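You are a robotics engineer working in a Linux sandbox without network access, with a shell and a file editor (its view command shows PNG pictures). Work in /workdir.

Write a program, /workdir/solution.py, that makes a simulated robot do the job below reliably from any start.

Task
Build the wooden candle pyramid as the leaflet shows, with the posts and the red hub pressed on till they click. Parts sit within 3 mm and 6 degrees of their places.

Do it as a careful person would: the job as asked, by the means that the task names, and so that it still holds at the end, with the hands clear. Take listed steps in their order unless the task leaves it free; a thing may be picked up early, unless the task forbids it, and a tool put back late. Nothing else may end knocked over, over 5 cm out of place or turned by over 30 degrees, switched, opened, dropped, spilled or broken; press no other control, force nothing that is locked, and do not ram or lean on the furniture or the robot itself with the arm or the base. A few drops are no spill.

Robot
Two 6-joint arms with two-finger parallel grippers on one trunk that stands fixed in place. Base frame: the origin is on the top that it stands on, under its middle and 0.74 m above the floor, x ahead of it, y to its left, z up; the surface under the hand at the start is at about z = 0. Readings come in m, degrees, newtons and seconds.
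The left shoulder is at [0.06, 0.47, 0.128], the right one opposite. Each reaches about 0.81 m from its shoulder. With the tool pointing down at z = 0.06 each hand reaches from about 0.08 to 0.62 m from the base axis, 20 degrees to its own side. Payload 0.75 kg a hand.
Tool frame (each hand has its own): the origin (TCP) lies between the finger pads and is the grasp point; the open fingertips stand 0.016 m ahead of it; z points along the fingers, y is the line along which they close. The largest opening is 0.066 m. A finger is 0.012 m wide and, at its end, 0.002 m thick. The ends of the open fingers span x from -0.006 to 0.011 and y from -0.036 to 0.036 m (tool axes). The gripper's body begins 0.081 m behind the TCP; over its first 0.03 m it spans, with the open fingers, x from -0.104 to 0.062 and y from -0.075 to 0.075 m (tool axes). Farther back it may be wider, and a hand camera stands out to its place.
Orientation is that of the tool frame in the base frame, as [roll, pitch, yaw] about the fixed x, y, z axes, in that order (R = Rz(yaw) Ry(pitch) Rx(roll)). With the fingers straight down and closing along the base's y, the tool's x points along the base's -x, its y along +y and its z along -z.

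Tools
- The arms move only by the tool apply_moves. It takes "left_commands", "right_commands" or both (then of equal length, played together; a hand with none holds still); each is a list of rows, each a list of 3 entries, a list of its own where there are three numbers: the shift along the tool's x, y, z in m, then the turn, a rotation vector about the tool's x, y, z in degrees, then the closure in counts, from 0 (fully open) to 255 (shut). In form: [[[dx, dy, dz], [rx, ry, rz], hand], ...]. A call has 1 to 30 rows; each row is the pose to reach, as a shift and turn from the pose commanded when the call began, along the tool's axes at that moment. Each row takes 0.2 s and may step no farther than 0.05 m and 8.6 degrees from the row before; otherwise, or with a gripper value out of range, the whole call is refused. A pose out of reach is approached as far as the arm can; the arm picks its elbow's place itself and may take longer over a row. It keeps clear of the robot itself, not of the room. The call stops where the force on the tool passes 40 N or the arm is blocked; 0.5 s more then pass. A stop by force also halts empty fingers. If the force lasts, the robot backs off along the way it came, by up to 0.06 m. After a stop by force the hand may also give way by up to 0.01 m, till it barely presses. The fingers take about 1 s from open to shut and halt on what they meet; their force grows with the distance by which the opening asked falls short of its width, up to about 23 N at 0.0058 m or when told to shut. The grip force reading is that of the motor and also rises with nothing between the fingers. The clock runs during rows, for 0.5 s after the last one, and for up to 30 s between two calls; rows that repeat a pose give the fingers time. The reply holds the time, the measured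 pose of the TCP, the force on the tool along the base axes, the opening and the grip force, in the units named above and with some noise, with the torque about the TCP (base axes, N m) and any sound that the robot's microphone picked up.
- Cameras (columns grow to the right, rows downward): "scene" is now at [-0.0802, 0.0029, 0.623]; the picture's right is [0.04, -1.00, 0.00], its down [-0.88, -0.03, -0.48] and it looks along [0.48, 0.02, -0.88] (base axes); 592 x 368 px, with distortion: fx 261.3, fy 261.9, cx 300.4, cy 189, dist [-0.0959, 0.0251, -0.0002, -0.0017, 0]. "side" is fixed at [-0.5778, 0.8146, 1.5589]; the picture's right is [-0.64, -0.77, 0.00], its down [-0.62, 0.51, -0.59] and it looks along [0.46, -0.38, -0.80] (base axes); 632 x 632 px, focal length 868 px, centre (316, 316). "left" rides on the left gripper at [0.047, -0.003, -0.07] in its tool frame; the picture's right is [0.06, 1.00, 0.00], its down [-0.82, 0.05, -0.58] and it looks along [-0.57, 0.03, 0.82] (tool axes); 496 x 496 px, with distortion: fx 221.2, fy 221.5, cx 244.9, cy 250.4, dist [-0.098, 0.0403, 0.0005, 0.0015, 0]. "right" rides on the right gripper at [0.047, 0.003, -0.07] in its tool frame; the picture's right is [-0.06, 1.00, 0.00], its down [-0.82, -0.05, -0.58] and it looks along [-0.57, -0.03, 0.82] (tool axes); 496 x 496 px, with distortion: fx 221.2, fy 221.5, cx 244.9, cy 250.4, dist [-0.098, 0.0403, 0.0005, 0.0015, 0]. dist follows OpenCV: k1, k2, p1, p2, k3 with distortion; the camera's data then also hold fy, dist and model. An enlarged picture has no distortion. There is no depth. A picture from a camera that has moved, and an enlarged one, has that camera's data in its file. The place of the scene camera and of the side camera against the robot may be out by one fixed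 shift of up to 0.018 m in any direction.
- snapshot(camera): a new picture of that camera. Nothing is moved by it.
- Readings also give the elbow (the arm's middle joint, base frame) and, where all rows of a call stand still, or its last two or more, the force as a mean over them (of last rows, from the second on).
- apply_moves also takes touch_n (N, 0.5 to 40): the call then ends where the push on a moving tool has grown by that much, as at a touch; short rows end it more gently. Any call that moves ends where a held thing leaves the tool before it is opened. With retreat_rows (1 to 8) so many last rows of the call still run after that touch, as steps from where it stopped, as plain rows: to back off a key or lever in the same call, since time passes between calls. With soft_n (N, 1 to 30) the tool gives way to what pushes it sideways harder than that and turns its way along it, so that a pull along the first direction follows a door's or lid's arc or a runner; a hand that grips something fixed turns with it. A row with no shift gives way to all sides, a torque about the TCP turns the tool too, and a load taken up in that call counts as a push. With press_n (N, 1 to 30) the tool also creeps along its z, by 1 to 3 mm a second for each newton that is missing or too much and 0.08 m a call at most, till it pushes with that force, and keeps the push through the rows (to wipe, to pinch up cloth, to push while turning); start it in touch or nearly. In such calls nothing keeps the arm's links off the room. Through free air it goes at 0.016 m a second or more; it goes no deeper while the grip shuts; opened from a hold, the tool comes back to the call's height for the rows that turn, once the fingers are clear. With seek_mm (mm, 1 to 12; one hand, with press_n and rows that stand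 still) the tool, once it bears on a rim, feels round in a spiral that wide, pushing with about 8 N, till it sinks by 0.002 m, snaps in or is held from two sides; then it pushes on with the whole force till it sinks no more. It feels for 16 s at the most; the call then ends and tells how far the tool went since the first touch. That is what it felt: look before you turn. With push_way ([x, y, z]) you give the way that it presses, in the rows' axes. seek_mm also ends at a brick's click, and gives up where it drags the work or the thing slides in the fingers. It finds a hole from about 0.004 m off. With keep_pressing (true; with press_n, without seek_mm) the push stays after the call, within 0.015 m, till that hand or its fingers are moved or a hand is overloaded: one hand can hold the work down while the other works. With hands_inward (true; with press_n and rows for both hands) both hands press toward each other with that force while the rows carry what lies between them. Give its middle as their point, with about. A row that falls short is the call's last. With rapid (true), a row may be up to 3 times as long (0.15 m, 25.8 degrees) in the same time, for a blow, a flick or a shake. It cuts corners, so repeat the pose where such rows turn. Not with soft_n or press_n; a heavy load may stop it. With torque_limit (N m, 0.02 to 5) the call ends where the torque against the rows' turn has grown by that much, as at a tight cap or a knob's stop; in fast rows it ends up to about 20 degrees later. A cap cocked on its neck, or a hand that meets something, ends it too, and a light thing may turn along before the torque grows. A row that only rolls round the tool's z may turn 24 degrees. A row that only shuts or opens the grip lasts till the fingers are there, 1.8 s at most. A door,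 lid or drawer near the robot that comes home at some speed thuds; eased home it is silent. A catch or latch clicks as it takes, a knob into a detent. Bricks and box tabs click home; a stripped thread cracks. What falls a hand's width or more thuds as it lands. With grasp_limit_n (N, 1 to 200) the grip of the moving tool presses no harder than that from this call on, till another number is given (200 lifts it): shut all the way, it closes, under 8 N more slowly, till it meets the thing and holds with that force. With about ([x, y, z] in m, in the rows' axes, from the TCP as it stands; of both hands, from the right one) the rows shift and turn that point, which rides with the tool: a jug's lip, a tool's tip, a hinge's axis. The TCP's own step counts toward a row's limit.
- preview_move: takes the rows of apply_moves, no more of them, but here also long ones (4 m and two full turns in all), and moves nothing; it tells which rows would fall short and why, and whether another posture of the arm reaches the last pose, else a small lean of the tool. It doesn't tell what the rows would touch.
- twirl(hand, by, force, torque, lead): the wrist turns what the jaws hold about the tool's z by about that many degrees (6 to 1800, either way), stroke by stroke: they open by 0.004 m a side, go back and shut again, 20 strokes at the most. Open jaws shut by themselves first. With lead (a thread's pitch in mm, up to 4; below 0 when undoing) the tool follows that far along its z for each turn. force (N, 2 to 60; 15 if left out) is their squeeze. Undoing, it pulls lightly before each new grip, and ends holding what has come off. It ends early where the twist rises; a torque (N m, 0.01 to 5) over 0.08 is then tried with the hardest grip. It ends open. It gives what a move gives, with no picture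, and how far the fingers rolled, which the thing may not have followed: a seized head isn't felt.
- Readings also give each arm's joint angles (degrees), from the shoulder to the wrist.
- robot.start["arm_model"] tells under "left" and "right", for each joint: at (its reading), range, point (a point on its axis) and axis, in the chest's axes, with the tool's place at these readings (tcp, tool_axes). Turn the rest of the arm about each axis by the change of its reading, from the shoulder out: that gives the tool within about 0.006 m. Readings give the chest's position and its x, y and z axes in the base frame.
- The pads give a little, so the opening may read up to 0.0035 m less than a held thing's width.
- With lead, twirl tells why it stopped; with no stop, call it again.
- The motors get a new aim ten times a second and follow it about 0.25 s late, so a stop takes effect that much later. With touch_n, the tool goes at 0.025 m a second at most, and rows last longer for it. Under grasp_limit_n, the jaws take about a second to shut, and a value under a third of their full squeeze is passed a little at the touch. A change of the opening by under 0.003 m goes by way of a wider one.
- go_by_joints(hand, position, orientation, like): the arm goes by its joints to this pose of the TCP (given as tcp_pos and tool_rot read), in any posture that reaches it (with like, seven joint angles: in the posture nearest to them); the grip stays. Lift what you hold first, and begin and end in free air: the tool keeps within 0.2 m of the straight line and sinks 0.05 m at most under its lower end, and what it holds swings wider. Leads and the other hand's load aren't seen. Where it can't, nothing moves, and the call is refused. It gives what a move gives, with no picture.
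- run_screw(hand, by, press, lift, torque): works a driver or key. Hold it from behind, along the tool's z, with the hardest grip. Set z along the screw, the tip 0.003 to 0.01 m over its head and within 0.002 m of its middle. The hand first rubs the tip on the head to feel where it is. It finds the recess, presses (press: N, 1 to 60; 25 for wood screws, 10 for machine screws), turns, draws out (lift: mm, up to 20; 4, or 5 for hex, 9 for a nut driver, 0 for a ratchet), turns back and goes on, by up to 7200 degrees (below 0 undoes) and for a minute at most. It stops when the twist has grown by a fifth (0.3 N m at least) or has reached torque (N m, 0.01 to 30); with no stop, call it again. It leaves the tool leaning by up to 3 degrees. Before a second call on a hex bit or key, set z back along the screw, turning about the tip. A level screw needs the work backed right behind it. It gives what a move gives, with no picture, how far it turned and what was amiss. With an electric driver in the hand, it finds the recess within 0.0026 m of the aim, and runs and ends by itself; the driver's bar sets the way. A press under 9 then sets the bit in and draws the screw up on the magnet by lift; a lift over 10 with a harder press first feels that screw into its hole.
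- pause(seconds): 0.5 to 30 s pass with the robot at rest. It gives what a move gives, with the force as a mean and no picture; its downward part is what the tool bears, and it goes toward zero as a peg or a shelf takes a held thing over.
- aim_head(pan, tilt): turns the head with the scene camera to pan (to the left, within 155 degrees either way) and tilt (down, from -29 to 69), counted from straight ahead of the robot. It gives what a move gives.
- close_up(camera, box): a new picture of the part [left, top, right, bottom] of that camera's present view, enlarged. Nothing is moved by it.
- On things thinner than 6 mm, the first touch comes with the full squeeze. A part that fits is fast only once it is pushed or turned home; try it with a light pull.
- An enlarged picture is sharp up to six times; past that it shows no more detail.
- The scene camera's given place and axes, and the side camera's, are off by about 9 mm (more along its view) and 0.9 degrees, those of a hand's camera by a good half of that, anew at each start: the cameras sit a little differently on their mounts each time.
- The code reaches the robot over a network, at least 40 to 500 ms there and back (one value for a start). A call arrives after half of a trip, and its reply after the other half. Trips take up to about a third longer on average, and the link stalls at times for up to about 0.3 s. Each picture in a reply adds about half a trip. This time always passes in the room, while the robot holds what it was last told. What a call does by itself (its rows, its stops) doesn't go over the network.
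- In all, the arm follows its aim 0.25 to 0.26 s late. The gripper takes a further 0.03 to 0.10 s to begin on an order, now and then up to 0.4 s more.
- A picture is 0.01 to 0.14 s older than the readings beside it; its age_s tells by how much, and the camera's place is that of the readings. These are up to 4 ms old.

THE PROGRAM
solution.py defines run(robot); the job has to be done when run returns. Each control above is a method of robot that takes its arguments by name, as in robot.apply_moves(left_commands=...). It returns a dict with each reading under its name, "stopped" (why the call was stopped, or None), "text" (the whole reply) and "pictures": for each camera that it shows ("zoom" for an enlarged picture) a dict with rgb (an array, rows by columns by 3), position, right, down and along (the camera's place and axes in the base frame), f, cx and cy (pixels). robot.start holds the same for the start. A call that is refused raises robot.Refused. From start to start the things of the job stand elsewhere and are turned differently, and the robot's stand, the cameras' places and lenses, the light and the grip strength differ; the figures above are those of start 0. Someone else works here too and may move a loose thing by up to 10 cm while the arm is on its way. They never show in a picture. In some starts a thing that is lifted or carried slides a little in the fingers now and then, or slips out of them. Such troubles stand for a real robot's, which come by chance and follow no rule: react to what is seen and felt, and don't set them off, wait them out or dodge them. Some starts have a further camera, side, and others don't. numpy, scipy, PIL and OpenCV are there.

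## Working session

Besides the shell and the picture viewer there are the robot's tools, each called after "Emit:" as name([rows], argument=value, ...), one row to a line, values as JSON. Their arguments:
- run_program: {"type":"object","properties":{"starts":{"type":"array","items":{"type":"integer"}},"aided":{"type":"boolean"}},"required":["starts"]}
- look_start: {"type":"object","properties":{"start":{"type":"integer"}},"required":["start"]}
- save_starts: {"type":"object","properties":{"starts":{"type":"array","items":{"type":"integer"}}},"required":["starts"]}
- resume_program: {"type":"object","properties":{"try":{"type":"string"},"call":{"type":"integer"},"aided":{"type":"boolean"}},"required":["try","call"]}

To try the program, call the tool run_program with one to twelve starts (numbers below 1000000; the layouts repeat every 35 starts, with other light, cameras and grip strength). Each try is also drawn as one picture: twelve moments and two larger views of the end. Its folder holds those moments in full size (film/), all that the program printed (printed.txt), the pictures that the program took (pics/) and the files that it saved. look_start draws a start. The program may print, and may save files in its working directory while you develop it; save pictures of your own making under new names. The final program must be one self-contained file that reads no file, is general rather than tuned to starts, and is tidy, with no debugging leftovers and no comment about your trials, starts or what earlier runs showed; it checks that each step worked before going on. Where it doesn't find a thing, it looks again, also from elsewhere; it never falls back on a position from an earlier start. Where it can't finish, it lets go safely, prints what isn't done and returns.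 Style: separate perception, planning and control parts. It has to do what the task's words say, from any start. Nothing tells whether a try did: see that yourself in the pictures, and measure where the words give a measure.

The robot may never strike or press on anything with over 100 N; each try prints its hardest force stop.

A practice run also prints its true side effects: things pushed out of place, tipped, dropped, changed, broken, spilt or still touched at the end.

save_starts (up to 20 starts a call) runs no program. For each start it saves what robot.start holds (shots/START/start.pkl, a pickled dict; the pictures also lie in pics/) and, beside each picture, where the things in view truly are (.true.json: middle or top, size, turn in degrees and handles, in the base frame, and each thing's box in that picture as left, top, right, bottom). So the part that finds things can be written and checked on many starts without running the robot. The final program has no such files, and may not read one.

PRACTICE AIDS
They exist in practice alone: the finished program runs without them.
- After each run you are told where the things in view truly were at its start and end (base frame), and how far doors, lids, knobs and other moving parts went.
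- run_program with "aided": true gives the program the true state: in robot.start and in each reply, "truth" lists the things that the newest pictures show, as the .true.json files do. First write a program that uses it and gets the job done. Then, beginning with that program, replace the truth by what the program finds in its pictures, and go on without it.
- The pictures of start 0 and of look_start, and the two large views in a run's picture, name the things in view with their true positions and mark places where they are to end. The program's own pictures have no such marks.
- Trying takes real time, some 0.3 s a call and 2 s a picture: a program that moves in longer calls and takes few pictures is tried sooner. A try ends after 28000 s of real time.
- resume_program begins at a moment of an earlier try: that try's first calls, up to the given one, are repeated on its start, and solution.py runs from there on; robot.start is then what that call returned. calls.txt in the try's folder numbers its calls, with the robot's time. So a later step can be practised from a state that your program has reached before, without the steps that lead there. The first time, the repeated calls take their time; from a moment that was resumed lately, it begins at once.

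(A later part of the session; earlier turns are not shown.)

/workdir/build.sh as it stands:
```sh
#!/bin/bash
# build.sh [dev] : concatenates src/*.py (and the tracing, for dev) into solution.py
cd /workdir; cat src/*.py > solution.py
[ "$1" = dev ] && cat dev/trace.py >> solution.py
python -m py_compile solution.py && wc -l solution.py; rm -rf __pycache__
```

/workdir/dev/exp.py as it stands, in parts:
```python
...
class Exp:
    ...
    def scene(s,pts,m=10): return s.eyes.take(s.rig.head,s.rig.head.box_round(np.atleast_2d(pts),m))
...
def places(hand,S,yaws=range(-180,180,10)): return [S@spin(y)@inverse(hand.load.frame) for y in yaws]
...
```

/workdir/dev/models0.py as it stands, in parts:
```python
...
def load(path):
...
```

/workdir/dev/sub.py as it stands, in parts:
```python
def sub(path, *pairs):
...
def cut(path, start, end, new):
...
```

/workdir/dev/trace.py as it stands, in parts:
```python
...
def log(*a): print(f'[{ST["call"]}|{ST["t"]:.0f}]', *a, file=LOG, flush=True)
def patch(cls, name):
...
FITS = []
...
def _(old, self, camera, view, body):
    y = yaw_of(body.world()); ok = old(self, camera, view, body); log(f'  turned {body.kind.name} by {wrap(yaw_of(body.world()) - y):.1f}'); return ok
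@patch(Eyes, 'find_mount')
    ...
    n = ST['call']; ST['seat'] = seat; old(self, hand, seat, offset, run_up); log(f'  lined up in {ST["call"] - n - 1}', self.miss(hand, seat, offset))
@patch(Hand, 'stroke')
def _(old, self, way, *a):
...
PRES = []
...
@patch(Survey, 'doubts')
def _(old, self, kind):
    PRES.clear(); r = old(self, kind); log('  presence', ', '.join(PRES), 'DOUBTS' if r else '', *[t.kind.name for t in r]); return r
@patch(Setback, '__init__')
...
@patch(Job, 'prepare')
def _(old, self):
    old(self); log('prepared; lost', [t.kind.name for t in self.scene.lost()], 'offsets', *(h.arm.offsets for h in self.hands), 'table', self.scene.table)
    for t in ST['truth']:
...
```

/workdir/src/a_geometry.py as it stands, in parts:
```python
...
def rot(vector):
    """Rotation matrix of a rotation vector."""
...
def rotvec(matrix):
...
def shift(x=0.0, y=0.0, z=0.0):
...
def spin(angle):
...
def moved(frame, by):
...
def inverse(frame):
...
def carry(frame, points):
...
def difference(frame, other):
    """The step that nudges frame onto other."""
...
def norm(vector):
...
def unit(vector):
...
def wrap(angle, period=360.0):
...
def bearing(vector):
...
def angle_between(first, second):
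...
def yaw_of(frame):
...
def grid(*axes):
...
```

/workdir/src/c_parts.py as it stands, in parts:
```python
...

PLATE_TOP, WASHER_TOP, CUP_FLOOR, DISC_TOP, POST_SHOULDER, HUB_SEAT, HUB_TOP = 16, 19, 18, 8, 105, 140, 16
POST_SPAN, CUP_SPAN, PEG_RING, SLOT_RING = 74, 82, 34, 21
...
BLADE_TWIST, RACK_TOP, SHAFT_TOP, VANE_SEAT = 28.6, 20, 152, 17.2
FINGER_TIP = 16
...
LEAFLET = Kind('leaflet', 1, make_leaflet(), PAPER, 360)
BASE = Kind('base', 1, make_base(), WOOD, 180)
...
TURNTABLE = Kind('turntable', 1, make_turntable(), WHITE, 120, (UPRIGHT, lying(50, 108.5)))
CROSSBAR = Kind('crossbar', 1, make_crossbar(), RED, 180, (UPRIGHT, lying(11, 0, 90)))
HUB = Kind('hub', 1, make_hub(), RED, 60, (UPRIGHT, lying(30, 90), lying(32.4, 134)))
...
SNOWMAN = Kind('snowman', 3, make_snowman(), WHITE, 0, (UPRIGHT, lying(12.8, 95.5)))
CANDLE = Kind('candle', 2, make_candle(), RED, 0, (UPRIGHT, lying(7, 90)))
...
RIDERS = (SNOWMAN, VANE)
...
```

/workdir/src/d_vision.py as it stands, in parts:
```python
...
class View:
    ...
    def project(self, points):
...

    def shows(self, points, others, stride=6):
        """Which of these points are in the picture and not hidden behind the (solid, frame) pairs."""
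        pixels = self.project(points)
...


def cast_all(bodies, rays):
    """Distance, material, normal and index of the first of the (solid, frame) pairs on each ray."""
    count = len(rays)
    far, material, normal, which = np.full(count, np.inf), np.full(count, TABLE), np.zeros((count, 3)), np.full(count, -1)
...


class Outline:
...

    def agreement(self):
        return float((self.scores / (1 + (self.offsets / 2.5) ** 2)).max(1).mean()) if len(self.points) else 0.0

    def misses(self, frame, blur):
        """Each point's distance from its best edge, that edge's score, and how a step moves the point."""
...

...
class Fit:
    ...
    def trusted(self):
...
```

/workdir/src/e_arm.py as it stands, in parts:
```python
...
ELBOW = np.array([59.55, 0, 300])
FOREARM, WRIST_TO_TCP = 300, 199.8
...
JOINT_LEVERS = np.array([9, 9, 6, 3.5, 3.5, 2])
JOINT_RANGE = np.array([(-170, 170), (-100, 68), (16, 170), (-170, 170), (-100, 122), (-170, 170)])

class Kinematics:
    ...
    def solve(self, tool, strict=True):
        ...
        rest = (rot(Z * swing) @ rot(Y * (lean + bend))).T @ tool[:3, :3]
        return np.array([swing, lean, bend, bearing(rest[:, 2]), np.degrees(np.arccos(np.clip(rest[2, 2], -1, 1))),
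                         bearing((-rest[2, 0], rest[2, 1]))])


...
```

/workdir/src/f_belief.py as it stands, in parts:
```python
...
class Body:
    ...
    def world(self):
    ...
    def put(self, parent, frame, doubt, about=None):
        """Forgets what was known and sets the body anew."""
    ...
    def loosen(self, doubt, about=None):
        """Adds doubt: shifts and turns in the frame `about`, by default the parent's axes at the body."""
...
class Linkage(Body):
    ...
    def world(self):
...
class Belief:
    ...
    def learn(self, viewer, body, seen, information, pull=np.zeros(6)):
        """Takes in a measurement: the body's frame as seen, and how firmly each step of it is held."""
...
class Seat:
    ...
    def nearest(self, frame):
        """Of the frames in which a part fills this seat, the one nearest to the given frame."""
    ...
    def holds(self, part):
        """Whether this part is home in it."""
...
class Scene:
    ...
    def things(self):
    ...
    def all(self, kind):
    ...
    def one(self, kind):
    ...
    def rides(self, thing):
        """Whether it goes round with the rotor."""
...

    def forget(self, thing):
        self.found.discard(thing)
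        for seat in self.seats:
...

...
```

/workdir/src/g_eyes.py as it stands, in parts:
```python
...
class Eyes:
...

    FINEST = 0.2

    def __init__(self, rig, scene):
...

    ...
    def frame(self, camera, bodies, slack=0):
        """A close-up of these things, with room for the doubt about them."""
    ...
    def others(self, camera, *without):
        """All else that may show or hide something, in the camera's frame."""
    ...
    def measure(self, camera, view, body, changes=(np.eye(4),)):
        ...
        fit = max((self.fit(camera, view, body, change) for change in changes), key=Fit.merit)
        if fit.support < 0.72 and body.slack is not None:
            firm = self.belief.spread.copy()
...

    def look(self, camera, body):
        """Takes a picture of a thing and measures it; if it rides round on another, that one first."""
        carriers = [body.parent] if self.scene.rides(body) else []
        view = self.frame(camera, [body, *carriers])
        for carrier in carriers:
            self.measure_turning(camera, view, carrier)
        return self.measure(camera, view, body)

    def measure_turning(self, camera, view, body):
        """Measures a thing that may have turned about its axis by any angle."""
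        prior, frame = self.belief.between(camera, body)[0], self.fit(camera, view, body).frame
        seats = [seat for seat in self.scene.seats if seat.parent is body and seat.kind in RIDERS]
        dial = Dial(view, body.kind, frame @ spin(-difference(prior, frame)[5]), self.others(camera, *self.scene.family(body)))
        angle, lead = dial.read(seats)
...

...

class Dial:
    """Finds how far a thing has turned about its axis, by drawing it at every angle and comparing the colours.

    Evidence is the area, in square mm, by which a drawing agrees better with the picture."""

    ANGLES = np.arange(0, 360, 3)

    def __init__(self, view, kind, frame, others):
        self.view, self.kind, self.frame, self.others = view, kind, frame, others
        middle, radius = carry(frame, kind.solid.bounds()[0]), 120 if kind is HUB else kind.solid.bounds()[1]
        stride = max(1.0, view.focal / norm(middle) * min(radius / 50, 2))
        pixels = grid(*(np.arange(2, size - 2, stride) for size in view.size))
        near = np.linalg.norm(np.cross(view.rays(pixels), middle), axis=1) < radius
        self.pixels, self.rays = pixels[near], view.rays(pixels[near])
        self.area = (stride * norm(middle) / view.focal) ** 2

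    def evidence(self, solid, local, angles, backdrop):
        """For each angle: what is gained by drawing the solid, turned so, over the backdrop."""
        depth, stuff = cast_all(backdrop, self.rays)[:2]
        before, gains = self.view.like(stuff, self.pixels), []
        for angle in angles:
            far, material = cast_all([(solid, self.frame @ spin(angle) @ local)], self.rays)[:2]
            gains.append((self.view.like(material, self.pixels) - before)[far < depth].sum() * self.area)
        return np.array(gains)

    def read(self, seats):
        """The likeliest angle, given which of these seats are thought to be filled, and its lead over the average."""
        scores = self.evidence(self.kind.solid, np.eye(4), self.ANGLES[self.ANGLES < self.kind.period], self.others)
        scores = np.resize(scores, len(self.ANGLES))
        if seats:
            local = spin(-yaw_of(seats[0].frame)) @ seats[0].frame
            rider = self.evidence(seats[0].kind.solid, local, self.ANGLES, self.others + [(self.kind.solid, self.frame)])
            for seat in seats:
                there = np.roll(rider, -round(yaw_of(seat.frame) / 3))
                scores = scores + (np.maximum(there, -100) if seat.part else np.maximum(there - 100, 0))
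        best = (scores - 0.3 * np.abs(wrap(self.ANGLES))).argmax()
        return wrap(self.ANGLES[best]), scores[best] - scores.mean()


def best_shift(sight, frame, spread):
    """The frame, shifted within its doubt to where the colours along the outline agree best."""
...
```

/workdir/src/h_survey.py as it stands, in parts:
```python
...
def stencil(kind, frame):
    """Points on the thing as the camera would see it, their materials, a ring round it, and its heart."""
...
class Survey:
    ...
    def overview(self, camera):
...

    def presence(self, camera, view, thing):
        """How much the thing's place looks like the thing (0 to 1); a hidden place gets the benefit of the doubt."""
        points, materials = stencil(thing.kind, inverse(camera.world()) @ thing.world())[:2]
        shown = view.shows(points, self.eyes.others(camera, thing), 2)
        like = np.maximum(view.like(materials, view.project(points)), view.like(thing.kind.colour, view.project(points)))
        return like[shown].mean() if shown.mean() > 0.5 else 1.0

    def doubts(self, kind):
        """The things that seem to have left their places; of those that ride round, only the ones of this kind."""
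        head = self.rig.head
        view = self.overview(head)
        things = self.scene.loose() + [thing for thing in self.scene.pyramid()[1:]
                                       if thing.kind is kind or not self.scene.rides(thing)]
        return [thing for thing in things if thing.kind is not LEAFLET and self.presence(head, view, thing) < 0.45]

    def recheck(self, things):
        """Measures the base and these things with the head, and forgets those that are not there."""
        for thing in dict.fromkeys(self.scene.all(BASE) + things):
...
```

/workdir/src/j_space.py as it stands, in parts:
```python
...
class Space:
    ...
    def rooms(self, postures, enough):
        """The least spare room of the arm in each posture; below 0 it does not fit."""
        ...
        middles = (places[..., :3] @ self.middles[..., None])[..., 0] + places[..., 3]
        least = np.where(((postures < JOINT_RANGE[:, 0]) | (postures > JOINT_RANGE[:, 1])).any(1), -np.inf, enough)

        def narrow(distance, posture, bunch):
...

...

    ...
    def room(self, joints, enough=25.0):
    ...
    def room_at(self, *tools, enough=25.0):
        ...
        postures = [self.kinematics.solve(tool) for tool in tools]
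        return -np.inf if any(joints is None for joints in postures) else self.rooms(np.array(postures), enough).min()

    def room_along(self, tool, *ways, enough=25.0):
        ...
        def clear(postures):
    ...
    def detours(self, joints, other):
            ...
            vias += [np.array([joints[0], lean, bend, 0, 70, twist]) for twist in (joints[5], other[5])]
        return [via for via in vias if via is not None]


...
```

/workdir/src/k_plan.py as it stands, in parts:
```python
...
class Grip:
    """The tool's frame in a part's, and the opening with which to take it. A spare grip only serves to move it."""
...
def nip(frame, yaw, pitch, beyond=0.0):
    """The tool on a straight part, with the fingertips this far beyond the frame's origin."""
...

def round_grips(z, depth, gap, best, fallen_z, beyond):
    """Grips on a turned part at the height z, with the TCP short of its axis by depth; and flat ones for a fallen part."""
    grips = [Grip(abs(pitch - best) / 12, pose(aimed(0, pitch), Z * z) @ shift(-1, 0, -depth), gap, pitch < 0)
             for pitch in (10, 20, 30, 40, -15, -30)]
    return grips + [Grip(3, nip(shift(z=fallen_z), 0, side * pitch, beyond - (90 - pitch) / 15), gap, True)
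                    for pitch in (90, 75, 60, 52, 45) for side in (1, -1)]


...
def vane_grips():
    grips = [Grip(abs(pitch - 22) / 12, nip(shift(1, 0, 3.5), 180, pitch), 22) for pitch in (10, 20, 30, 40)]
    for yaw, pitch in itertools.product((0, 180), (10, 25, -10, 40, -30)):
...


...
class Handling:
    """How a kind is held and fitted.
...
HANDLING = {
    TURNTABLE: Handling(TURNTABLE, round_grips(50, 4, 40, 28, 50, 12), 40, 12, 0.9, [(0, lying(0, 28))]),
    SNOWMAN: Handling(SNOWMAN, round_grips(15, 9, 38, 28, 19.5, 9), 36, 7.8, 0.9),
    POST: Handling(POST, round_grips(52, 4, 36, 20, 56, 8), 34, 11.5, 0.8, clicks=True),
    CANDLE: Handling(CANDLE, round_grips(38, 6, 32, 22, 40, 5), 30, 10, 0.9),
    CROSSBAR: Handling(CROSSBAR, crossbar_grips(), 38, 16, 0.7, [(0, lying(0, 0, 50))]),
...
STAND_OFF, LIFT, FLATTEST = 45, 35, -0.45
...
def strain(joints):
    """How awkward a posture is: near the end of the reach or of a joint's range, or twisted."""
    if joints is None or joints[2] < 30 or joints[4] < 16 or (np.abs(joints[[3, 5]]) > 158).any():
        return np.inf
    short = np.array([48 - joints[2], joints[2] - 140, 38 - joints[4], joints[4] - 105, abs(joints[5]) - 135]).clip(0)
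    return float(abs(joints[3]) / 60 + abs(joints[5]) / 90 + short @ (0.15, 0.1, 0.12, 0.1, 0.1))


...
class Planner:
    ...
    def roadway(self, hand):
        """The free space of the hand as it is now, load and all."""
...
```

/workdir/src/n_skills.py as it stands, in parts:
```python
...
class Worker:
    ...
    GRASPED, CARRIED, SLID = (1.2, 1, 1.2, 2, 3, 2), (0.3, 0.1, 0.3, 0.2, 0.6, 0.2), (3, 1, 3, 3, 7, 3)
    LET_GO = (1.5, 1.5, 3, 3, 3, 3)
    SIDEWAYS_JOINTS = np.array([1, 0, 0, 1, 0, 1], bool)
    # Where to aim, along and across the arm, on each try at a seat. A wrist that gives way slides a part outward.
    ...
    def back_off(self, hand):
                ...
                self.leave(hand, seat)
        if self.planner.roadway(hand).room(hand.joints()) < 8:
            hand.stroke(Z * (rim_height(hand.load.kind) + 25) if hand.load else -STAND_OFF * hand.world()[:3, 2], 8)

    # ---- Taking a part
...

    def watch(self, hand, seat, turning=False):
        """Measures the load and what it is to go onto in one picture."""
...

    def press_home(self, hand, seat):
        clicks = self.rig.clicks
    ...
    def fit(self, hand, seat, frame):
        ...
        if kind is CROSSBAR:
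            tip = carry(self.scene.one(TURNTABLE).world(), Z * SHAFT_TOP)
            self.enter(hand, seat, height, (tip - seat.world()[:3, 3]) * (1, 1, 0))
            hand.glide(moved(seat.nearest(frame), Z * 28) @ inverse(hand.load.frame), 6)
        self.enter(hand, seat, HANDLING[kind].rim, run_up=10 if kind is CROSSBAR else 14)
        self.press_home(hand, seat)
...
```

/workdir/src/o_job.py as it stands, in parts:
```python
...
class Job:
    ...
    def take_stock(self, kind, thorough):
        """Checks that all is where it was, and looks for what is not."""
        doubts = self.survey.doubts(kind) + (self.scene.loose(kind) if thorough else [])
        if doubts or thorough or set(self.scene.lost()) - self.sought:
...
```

View /tmp/m.png

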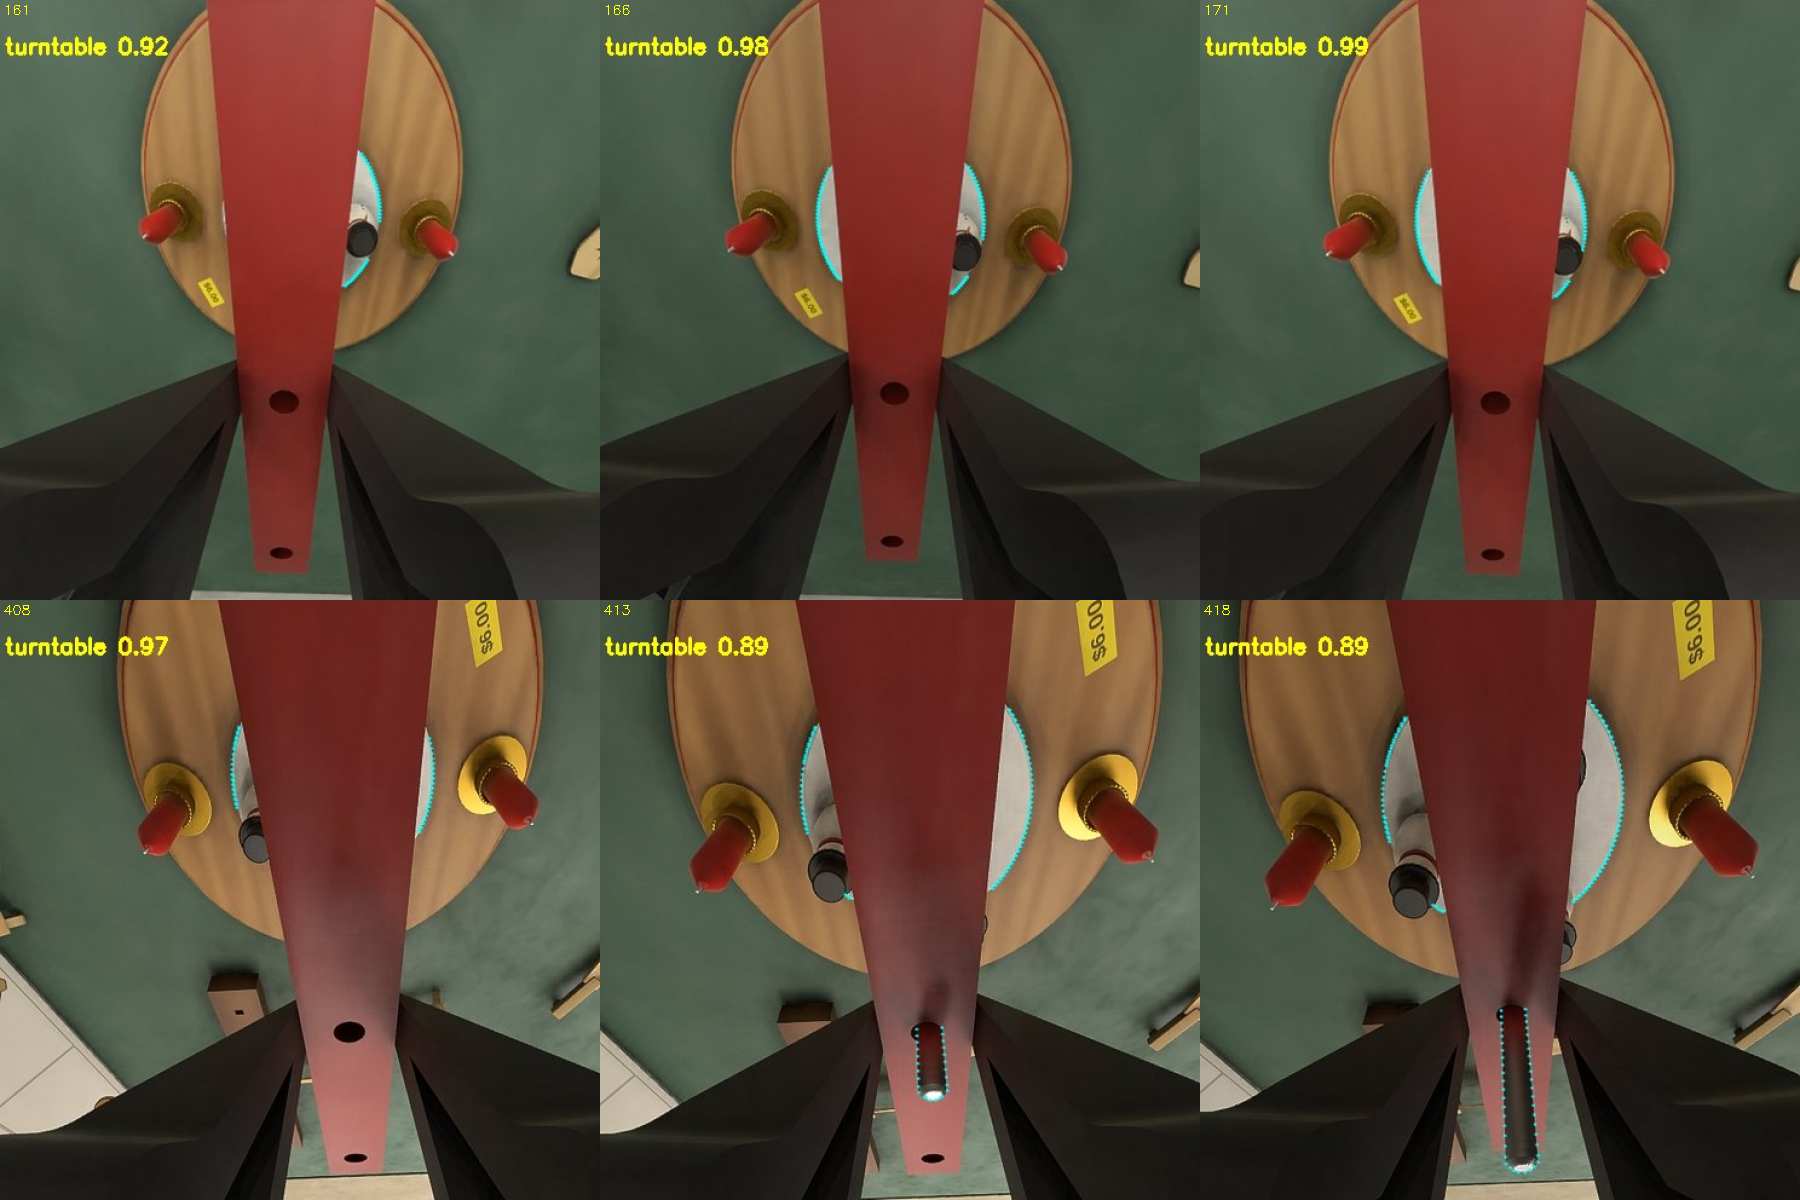

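```bash
cd /workdir; cat dev/sub.py; cat > /tmp/e1.py <<'EOF'
exec(open('/workdir/dev/sub.py').read())
G='/workdir/src/g_eyes.py'
cut(G,'class Dial:','def best_shift(','''class Dial:
    """Finds how far a thing has turned about its axis, by drawing it at every angle and comparing the colours.

    Evidence is the area, in square mm, by which a drawing agrees better with the picture."""

    ANGLES = np.arange(0, 360, 3)

    def __init__(self, view, kind, frame, others):
        self.view, self.kind, self.frame, self.others = view, kind, frame, others

    def evidence(self, kind, local, angles, backdrop):
        """For each angle: what is gained by drawing a thing at this place, turned so, over the backdrop."""
        view, points = self.view, carry(local, kind.cloud)
        middle = Z * (points[:, 2].min() + points[:, 2].max()) / 2
        radius, middle = np.linalg.norm(points - middle, axis=1).max(), carry(self.frame, middle)
        stride = max(1.0, view.focal / norm(middle) * min(radius / 50, 2))
        pixels = grid(*(np.arange(2, size - 2, stride) for size in view.size))
        pixels = pixels[np.linalg.norm(np.cross(view.rays(pixels), middle), axis=1) < radius]
        rays = view.rays(pixels)
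        depth, stuff = cast_all(backdrop, rays)[:2]
        before, gains = view.like(stuff, pixels), []
        for angle in angles:
            far, material = cast_all([(kind.solid, self.frame @ spin(angle) @ local)], rays)[:2]
            gains.append((view.like(material, pixels) - before)[far < depth].sum())
        return np.array(gains) * (stride * norm(middle) / view.focal) ** 2

    def read(self, seats):
        """The likeliest angle, given that these seats are filled, and its lead over the average."""
        scores = self.evidence(self.kind, np.eye(4), self.ANGLES[self.ANGLES < self.kind.period], self.others)
        scores = np.resize(scores, len(self.ANGLES))
        if seats:
            local = spin(-yaw_of(seats[0].frame)) @ seats[0].frame
            rider = self.evidence(seats[0].kind, local, self.ANGLES, self.others + [(self.kind.solid, self.frame)])
            scores = scores + sum(np.roll(rider.clip(-100), -round(yaw_of(seat.frame) / 3)) for seat in seats)
        best = (scores - 0.3 * np.abs(wrap(self.ANGLES))).argmax()
        return wrap(self.ANGLES[best]), scores[best] - scores.mean()


''')
sub(G,'''        seats = [seat for seat in self.scene.seats if seat.parent is body and seat.kind in RIDERS]
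''','''        seats = [seat for seat in self.scene.seats if seat.parent is body and seat.kind in RIDERS and seat.part]
''','''        carriers = [body.parent] if self.scene.rides(body) else []
        view = self.frame(camera, [body, *carriers])
        for carrier in carriers:
            self.measure_turning(camera, view, carrier)
        return self.measure(camera, view, body)
''','''        if not self.scene.rides(body):
            return self.measure(camera, self.frame(camera, [body]), body)
        self.scene.right_rotor()
        view = self.frame(camera, [body, body.parent])
        self.measure_turning(camera, view, body.parent)
        return self.measure(camera, view, body)

    def glance(self, camera, bodies):
        """Takes in what one picture shows clearly of these things."""
        view = self.frame(camera, bodies)
        for body in bodies:
            fit = self.fit(camera, view, body)
            if fit.trusted() and fit.support > self.CLEAR:
                self.belief.learn(camera, body, fit.frame, fit.information, fit.pull)
''','''    FINEST = 0.2
''','''    FINEST, CLEAR = 0.2, 0.72
''','if fit.support < 0.72 and','if fit.support < self.CLEAR and')

B='/workdir/src/f_belief.py'
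sub(B,'''    def forget(self, thing):
''','''    def right_rotor(self):
        """Left alone, the turntable rights itself on its pin; only its angle stays."""
        seat = self.seats[0]
        if seat.part:
            seat.part.put(seat.parent, seat.frame @ spin(yaw_of(seat.part.frame)), (0.35, 0.35, 0.25, 0.25, 0.25, 2))
            seat.part.slack = ((0.5, 0.5, 1.5, 4, 4, 8), None)

    def forget(self, thing):
''')

H='/workdir/src/h_survey.py'
cut(H,'    def presence(self','    def recheck(','''    def presence(self, camera, view, thing):
        """How much the thing's place looks like it (0 to 1), where it would stand out. A hidden place passes."""
        points, materials = stencil(thing.kind, inverse(camera.world()) @ thing.world())[:2]
        far, behind = cast_all(self.eyes.others(camera, thing), unit(points))[:2]
        pixels = view.project(points)
        shown = view.holds(pixels) & (far > np.linalg.norm(points, axis=1) - 1)
        telling = shown & (behind != materials)
        like = np.maximum(view.like(materials, pixels), view.like(thing.kind.colour, pixels) * (behind != thing.kind.colour))
        return like[telling].mean() if shown.mean() > 0.4 and telling.mean() > 0.15 else 1.0

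    def doubts(self):
        """The things that seem to have left their places. Under the crossbar, the snowmen no longer show well."""
        head = self.rig.head
        view, unseen = self.overview(head), (LEAFLET, SNOWMAN) if self.scene.one(CROSSBAR).parent else (LEAFLET,)
        return [thing for thing in self.scene.things if thing.kind not in unseen and self.presence(head, view, thing) < 0.45]

''')
D='/workdir/src/d_vision.py'
cut(D,'\n    def shows(self','\n\ndef cast_all','')
cut(D,'    def agreement(self)','    def misses(','')
sub('/workdir/src/c_parts.py','POST_SHOULDER, HUB_SEAT, HUB_TOP = 16, 19, 18, 8, 105, 140, 16','POST_SHOULDER, HUB_SEAT = 16, 19, 18, 8, 105, 140')

E='/workdir/src/e_arm.py'
sub(E,'(-170, 170), (-100, 122), (-170, 170)])','(-170, 170), (8, 122), (-170, 170)])',
'''        return np.array([swing, lean, bend, bearing(rest[:, 2]), np.degrees(np.arccos(np.clip(rest[2, 2], -1, 1))),
                         bearing((-rest[2, 0], rest[2, 1]))])
''','''        roll, nod, twist = bearing(rest[:, 2]), angle_between(rest[:, 2], Z), bearing((-rest[2, 0], rest[2, 1]))
        if nod < 20 and abs(roll) > 120:
            roll, nod, twist = wrap(roll + 180), -nod, wrap(twist + 180)
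        return np.array([swing, lean, bend, roll, nod, twist])


def wrist_radius(joints):
    """How far out the wrist is from the axis about which the arm swings."""
    lean, bend = np.radians(joints[1:3])
    return ELBOW[0] * np.cos(lean) + ELBOW[2] * np.sin(lean) + FOREARM * np.sin(lean + bend)


def is_sound(joints):
    """Whether there is such a posture, within the joints' ranges and away from the singular ones."""
    return joints is not None and (joints == joints.clip(*JOINT_RANGE.T)).all() and wrist_radius(joints) > 35
''')

J='/workdir/src/j_space.py'
sub(J,'''        least = np.where(((postures < JOINT_RANGE[:, 0]) | (postures > JOINT_RANGE[:, 1])).any(1), -np.inf, enough)
''','''        least = np.full(len(postures), float(enough))
''','''        return -np.inf if any(joints is None for joints in postures) else self.rooms(np.array(postures), enough).min()
''','''        return self.rooms(np.array(postures), enough).min() if all(map(is_sound, postures)) else -np.inf
''','return [via for via in vias if via is not None]','return list(filter(is_sound, vias))')

K='/workdir/src/k_plan.py'
sub(K,'''def round_grips(z, depth, gap, best, fallen_z, beyond):
    """Grips on a turned part at the height z, with the TCP short of its axis by depth; and flat ones for a fallen part."""
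''','''def round_grips(z, depth, gap, best, fallen_z, beyond):
    """Grips on a turned part at the height z, with the TCP short of its axis by depth.

    The flat ones are for a fallen part, also narrower and shallower for where it lies against something."""
''','''    return grips + [Grip(3, nip(shift(z=fallen_z), 0, side * pitch, beyond - (90 - pitch) / 15), gap, True)
                    for pitch in (90, 75, 60, 52, 45) for side in (1, -1)]
''','''    for pitch, side in itertools.product((90, 75, 60, 52, 45), (1, -1)):
        deep = beyond - (90 - pitch) / 15
        grips += [Grip(3, nip(shift(z=fallen_z), 0, side * pitch, deep), gap, True),
                  Grip(5, nip(shift(z=fallen_z), 0, side * pitch, max(deep - 4, 1.5)), 0.5 * gap + 8, True)]
    return grips
''','180, pitch), 22) for pitch in (10, 20, 30, 40)]','180, pitch), 22, pitch > 30) for pitch in (10, 20, 30, 40)]',
'''    if joints is None or joints[2] < 30''','''    if not is_sound(joints) or joints[2] < 30''',
'''    short = np.array([48 - joints[2], joints[2] - 140, 38 - joints[4], joints[4] - 105, abs(joints[5]) - 135]).clip(0)
    return float(abs(joints[3]) / 60 + abs(joints[5]) / 90 + short @ (0.15, 0.1, 0.12, 0.1, 0.1))
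''','''    short = np.array([48 - joints[2], joints[2] - 140, 38 - joints[4], joints[4] - 105, abs(joints[5]) - 135,
                      80 - wrist_radius(joints)]).clip(0)
    return float(abs(joints[3]) / 60 + abs(joints[5]) / 90 + short @ (0.15, 0.1, 0.12, 0.1, 0.1, 0.08))
''','CANDLE: Handling(CANDLE, round_grips(38, 6, 32, 22, 40, 5), 30, 10, 0.9)','CANDLE: Handling(CANDLE, round_grips(38, 6, 32, 22, 40, 5), 30, 11, 0.9)')

N='/workdir/src/n_skills.py'
sub(N,'''    LET_GO = (1.5, 1.5, 3, 3, 3, 3)
''','''    BUMPED, LET_GO = (0.8, 0.3, 0.8, 1, 3.5, 1), (1.5, 1.5, 3, 3, 3, 3)
''','''        if self.planner.roadway(hand).room(hand.joints()) < 8:
            hand.stroke(Z * (rim_height(hand.load.kind) + 25) if hand.load else -STAND_OFF * hand.world()[:3, 2], 8)
''','''        for way in [Z] * 3 if hand.load else [-hand.world()[:3, 2]] * 2:
            if self.planner.roadway(hand).room(hand.joints()) < 8:
                with contextlib.suppress(Setback):
                    hand.stroke(25 * way, 8)
''')
cut(N,'    def watch(self','    def press_home(','''    def watch(self, hand, seat, afresh=False):
        """Measures the load and what it is to go onto in one picture; afresh, if that may have been disturbed."""
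        base = self.scene.one(BASE)
        if afresh:
            base.loosen((0.5, 0.5, 0, 0, 0, 0.3))
            self.scene.right_rotor()
        view = self.eyes.frame(hand.camera, [hand.load, seat.parent])
        self.check_load(hand, view)
        if seat.kind is HUB:
            self.eyes.measure(hand.camera, view, base)
        measure = self.eyes.measure_turning if afresh and seat.parent is not base else self.eyes.measure
        if not measure(hand.camera, view, seat.parent):
            raise Setback(f'the {seat.parent.kind.name} is not where it was')

    def watch_from_aside(self, hand, seat):
        shaft = self.scene.all(TURNTABLE) if seat.kind is CROSSBAR else []
        self.eyes.glance(self.rig.head, [seat.parent, hand.load, *shaft])

    def goal(self, hand, seat, offset):
        """The load's frame at this offset from its seat. Over the shaft, the crossbar goes by the shaft's tip."""
        if seat.kind is CROSSBAR and offset[2] > rim_height(CROSSBAR):
            offset = offset + (carry(self.scene.one(TURNTABLE).world(), Z * SHAFT_TOP) - seat.world()[:3, 3]) * (1, 1, 0)
        return moved(seat.nearest(hand.load.world()), offset)

    def miss(self, hand, seat, offset=0 * Z):
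        """How the load lies against its goal: shifts and turns, along and across the arm and up."""
        part, goal, axes = hand.load.world(), self.goal(hand, seat, offset), rot(Z * hand.arm.joints[0])
        return np.r_[(part[:3, 3] - goal[:3, 3]) @ axes, rotvec(part @ inverse(goal)) @ axes]

    def line_up(self, hand, seat, offset, run_up):
        """Approaches the place just over the seat again and again, till the load is in line."""
        aim, keep = HANDLING[seat.kind].aim, False
        for attempt in range(10):
            hand.approach(self.goal(hand, seat, offset) @ inverse(hand.load.frame), -run_up * Z, keep)
            if attempt == 0:
                self.watch(hand, seat)
                self.watch_from_aside(hand, seat)
            along, across, up, roll, pitch, yaw = np.abs(self.miss(hand, seat, offset))
            sideways = across < aim and roll < 1.5 and yaw < (0.5 if seat.kind is CROSSBAR else 1.5)
            if sideways and along < 1.2 * aim and pitch < 1.5 and up < 3:
                break
            keep = self.SIDEWAYS_JOINTS & sideways

    def enter(self, hand, seat, rim, run_up=14):
        """Lowers the load past the rim. Where it bears on the rim, it looks again and tries a little to the side."""
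        held = hand.load.frame
        for aside in self.ASIDES:
            self.line_up(hand, seat, rot(Z * hand.arm.joints[0]) @ (*aside, rim + 4.5), run_up)
            hand.stroke(-Z * (self.miss(hand, seat)[2] - rim + 6))
            if self.miss(hand, seat)[2] < rim - 2.5:
                return
            hand.relax()
            hand.stroke(Z * (run_up + 4))
            hand.load.loosen(self.BUMPED, shift(z=FINGER_TIP / 2))
            self.watch(hand, seat, True)
            if norm(difference(held, hand.load.frame)[3:]) > 10:
                raise Setback(f'the {seat.kind.name} has turned in the fingers')
        raise Setback(f'the {seat.kind.name} would not go in')

''')
sub(N,'''            tip = carry(self.scene.one(TURNTABLE).world(), Z * SHAFT_TOP)
            self.enter(hand, seat, height, (tip - seat.world()[:3, 3]) * (1, 1, 0))
''','''            self.enter(hand, seat, height)
''','HANDLING[kind].rim, run_up=10 if','HANDLING[kind].rim, 10 if')
sub('/workdir/src/o_job.py','self.survey.doubts(kind)','self.survey.doubts()')
T='/workdir/dev/trace.py'
sub(T,'''def _(old, self, kind):
    PRES.clear(); r = old(self, kind);''','''def _(old, self):
    PRES.clear(); r = old(self);''','''@patch(Hand, 'stroke')''','''@patch(Worker, 'watch_from_aside')
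def _(old, self, hand, seat):
    m = self.miss(hand, seat); FITS.clear(); old(self, hand, seat); log('  head says', (self.miss(hand, seat) - m)[:5], ' '.join(f'{f.support:.2f}/{f.count:.0f}' for f, _ in FITS))
@patch(Dial, 'read')
def _(old, self, seats):
    r = old(self, seats); ST['lead'] = r[1]; return r
@patch(Hand, 'stroke')''',"by {wrap(yaw_of(body.world()) - y):.1f}')","by {wrap(yaw_of(body.world()) - y):.1f} lead {ST[\"lead\"]:.0f}')")
EOF
python /tmp/e1.py; ./build.sh; python dev/names.py
```

```text
def sub(path, *pairs):
    s = open('/workdir/' + path).read()
    for old, new in zip(pairs[::2], pairs[1::2]):
        assert s.count(old) == 1, (path, s.count(old), old)
        s = s.replace(old, new)
    open('/workdir/' + path, 'w').write(s)
def cut(path, start, end, new):
    s = open('/workdir/' + path).read()
    assert s.count(start) == 1, (path, s.count(start), start)
    i = s.index(start); j = len(s) if end is None else s.index(end, i)
    open('/workdir/' + path, 'w').write(s[:i] + new + s[j:])
2436 solution.py
unused local ring in corners
unused local angle in make_vane
unused local length in search
unused local mine in search
unused local theirs in search
unused local reach in __init__
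unused local eye in others
unused local view in doubts
unused local lean in detours
unused local bend in detours
unused local peg in vane_grips
unused local rests in next_move
unused local hand in best_of_each
unused local lies in onward
unused local grips in onward
unused local frame in genexpr
unused local space in seat_for
unused local facing in swing
unused local space in cranking
unused local zones in spots
unused local pinch in slides
unused local aim in move
unused local lead in stroke
unused globals ['CUP_FLOOR', 'HUB_TOP', 'SLOT_RING', 'VANE_SEAT', 'run']
attrs unknown ['Counter', 'Refused', 'as_euler', 'as_matrix', 'as_rotvec', 'at', 'equations', 'from_euler', 'from_matrix', 'hand', 'itemgetter', 'neighbors', 'simplices', 'spot', 'start', 'suppress']
never read ['agreement']
long lines [1732]Traceback (most recent call last):
  File "/tmp/e1.py", line 3, in <module>
    cut(G,'class Dial:','def best_shift(','''class Dial:
    ~~~^^^^^^^^^^^^^^^^^^^^^^^^^^^^^^^^^^^^^^^^^^^^^^^^^
        """Finds how far a thing has turned about its axis, by drawing it at every angle and comparing the colours.
        ^^^^^^^^^^^^^^^^^^^^^^^^^^^^^^^^^^^^^^^^^^^^^^^^^^^^^^^^^^^^^^^^^^^^^^^^^^^^^^^^^^^^^^^^^^^^^^^^^^^^^^^^^^^
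    ...<35 lines>...
    
    
    ''')
    ^^^^
  File "<string>", line 8, in cut
FileNotFoundError: [Errno 2] No such file or directory: '/workdir//workdir/src/g_eyes.py'
```

```bash
cd /workdir; sed -i "s#='/workdir/#='#; s#sub('/workdir/#sub('#" /tmp/e1.py; python /tmp/e1.py; ./build.sh; python dev/names.py | grep -v "unused local"; awk 'length>130{print FILENAME": "FNR}' src/*.py
```

```text
2477 solution.py
unused globals ['CUP_FLOOR', 'SLOT_RING', 'VANE_SEAT', 'run']
attrs unknown ['Counter', 'Refused', 'as_euler', 'as_matrix', 'as_rotvec', 'at', 'equations', 'from_euler', 'from_matrix', 'hand', 'itemgetter', 'neighbors', 'simplices', 'spot', 'start', 'suppress']
never read []
long lines [1757]
src/k_plan.py: 228
```

```bash
cd /workdir; export OMP_NUM_THREADS=1; (timeout 550 python dev/dry.py 0 1 2 3 4 5 6 7 8 9 > /tmp/d1.txt 2>&1 &) ; timeout 550 python dev/dry.py 10 11 12 13 14 15 16 17 18 19 > /tmp/d2.txt 2>&1; sleep 20; cat /tmp/d1.txt /tmp/d2.txt | sed 's/tur/T/; s/sno/s/g; s/pos/p/g; s/can/c/g; s/cro/b/g; s/van/v/g'
```

```text
0 TR2 sR5 sR6 sR16>0 sL5 pL0 pR1 cR0 cR8>0 cL1 bL6 hubR1 vL5~5 vL5~-60 vL7~-70 vL8~-75 vL14>0 vR4~-30 vL15>0 vL5 | 31s routes 9s
1 TR3 sR6 sR6 sR16>0 sL3 pR2 pR2 cR1 cR3 bR4 hubR1 vL6 vL13>0 vR4~-55 vL14>0 vR4~-75 vL16>0 vR5~-70 vR14>0 vR5~-120 vL16>0 vR5 | 38s routes 8s
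2 TR2 sL5 sR5 sR15>0 sL4 pR1 pR5 cR1 cR1 bL8 hubR1 vR5 vL5~-65 vL13>0 vR4~-20 vL15>0 vL4~40 vR-2@~70 vL15>0 vL5~75 vL18>0 vL5 | 32s routes 7s
3 TR3 sR5 sR6 sR9 pR0 pR1 cR1 cR1 bR5 hubR1 vL5~-5 vL8~80 vL14>0 vR4~-5 vL15>0 vL5~50 vL16>0 vL6~85 vL16>0 vL6 | 23s routes 4s
4 TR3 sR5 sR6 sR7 pR1 pR1 cR1 cR1 bL16>0 bR4 hubR0 vL5~-35 vL7~-70 vL7~-75 vL15>0 vL5~-70 vL16>0 vL5~-70 vL18>0 vL5 | 23s routes 8s
5 TR2 sL5 sR5 sR9 pR1 pR8>0 pL0 cL0 cL1 bL4 hubR6 vL5~-50 vL6~-70 vL15>0 vL5~-75 vL14>0 vR4 vL15>0 vR5 vL17>0 vL5 | 27s routes 9s
6 TR2 sR4 sR5 sR15>0 sL5 pL0 pR1 cR0 cL2 bL5 hubL0 vL5~5 vL7~-95 vL6~-65 vL6~-70 vL15>0 vR4~5 vL15>0 vL4 | 19s routes 7s
7 TR2 sR4 sL4 sL5 pR1 pR5 cL0 cR3 bL3 hubR1 vR4~-25 vL6~-70 vL14>0 vR4 vL16>0 vL5~60 vL19>0 vL5~110 vL20>0 vL5 | 29s routes 8s
8 TR2 sL4 sL5 sR6 pR0 pR6 cL0 cR2 bR3 hubR3 vL5~-5 vL6~80 vL6~70 vL15>0 vL5~75 vL19>0 vL4~70 vL19>0 vL4 | 25s routes 8s
9 TR1 sR4 sR5 sR8 pR0 pR8 cR1 cR3 bL4 hubR2 vL5~-65 vL6~-70 vL13>0 vR4~-25 vL15>0 vL5~-65 vL15>0 vR4 vL16>0 vL5 | 27s routes 8s
10 TR3 sL4 sR7 sR14>0 sL4 pR2 pR3 cR1 cR10>0 cL1 bL4 hubR1 vL5~40 vL6~75 vL6~70 vL6~75 vL6~70 vL6 | 20s routes 7s
11 TR2 sL4 sR5 sL6 pR1 pR9 cR2 cR5 bR3 hubR0 vL6~-25 vL7~-70 vL14>0 vR4 vL15>0 vL5~-75 vL17>0 vL5~-90 vL22>0 vL5 | 40s routes 12s
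12 TR3 sR4 sR15>0 sL4 sR15>0 sL4 pR1 pR1 cL0 cR2 bL4 hubR0 vL4~-55 vL6~-70 vL6~-75 vL6~-70 vL8~-75 vL15>0 vL4 | 24s routes 7s
13 TR3 sR5 sR6 sR6 pR1 pR2 cL0 cR3 bL12 hubR0 vL14>0 vR4~-35 vL6 vL14>0 vR4~-70 vL16>0 vR4~-75 vL17>0 vR4~-70 vL19>0 vR4 | 28s routes 6s
14 TR1 sR5 sR6 sR11 pR1 pR8>0 pL0 cL0 cL2 bL4 hubR2 vL5~45 vL5~70 vL15>0 vL5~75 vL15>0 vL5~70 vL15>0 vL5~70 vL20>0 vL5 | 27s routes 9s
15 TR2 sL4 sR5 sR14>0 sL4 pR1 pR3 cL0 cR1 bL5 hubR2 vL5~-30 vL5~-75 vL7~-70 vL14>0 vR5 vL14>0 vL5~-75 vL18>0 vL5 | 27s routes 11s
16 TR2 sR5 sR6 sR16>0 sL5 pL0 pR1 cR0 cR1 bL9 hubR2 vL5~45 vL6~70 vL6~75 vL12~70 vL15>0 vL5~75 vL15>0 vL5 | 17s routes 5s
17 TR2 sR6 sR6 sR13 pR1 pR1 cR0 cR3 bL24>0 bL3 hubR2 vL5~65 vL5~70 vL5~75 vL15>0 vL4~70 vL15>0 vL4~-50 vL-6@~-110 vR16>0 vR4 | 23s routes 6s
18 TR3 sR4 sL4 sR6 pR1 pR1 cR1 cR2 bL12 hubR0 vL5~5 vL6~-70 vL15>0 vL5~-75 vL15>0 vL5~-75 vL15>0 vR5 vL17>0 vL5 | 29s routes 9s
19 TR2 sR5 sR5 sR10 pR1 pR5 cR0 cR3 bR9 hubR1 vL5~50 vL7~75 vL7~70 vL15>0 vL5~75 vL15>0 vL5~70 vL16>0 vL5 | 21s routes 5s
```

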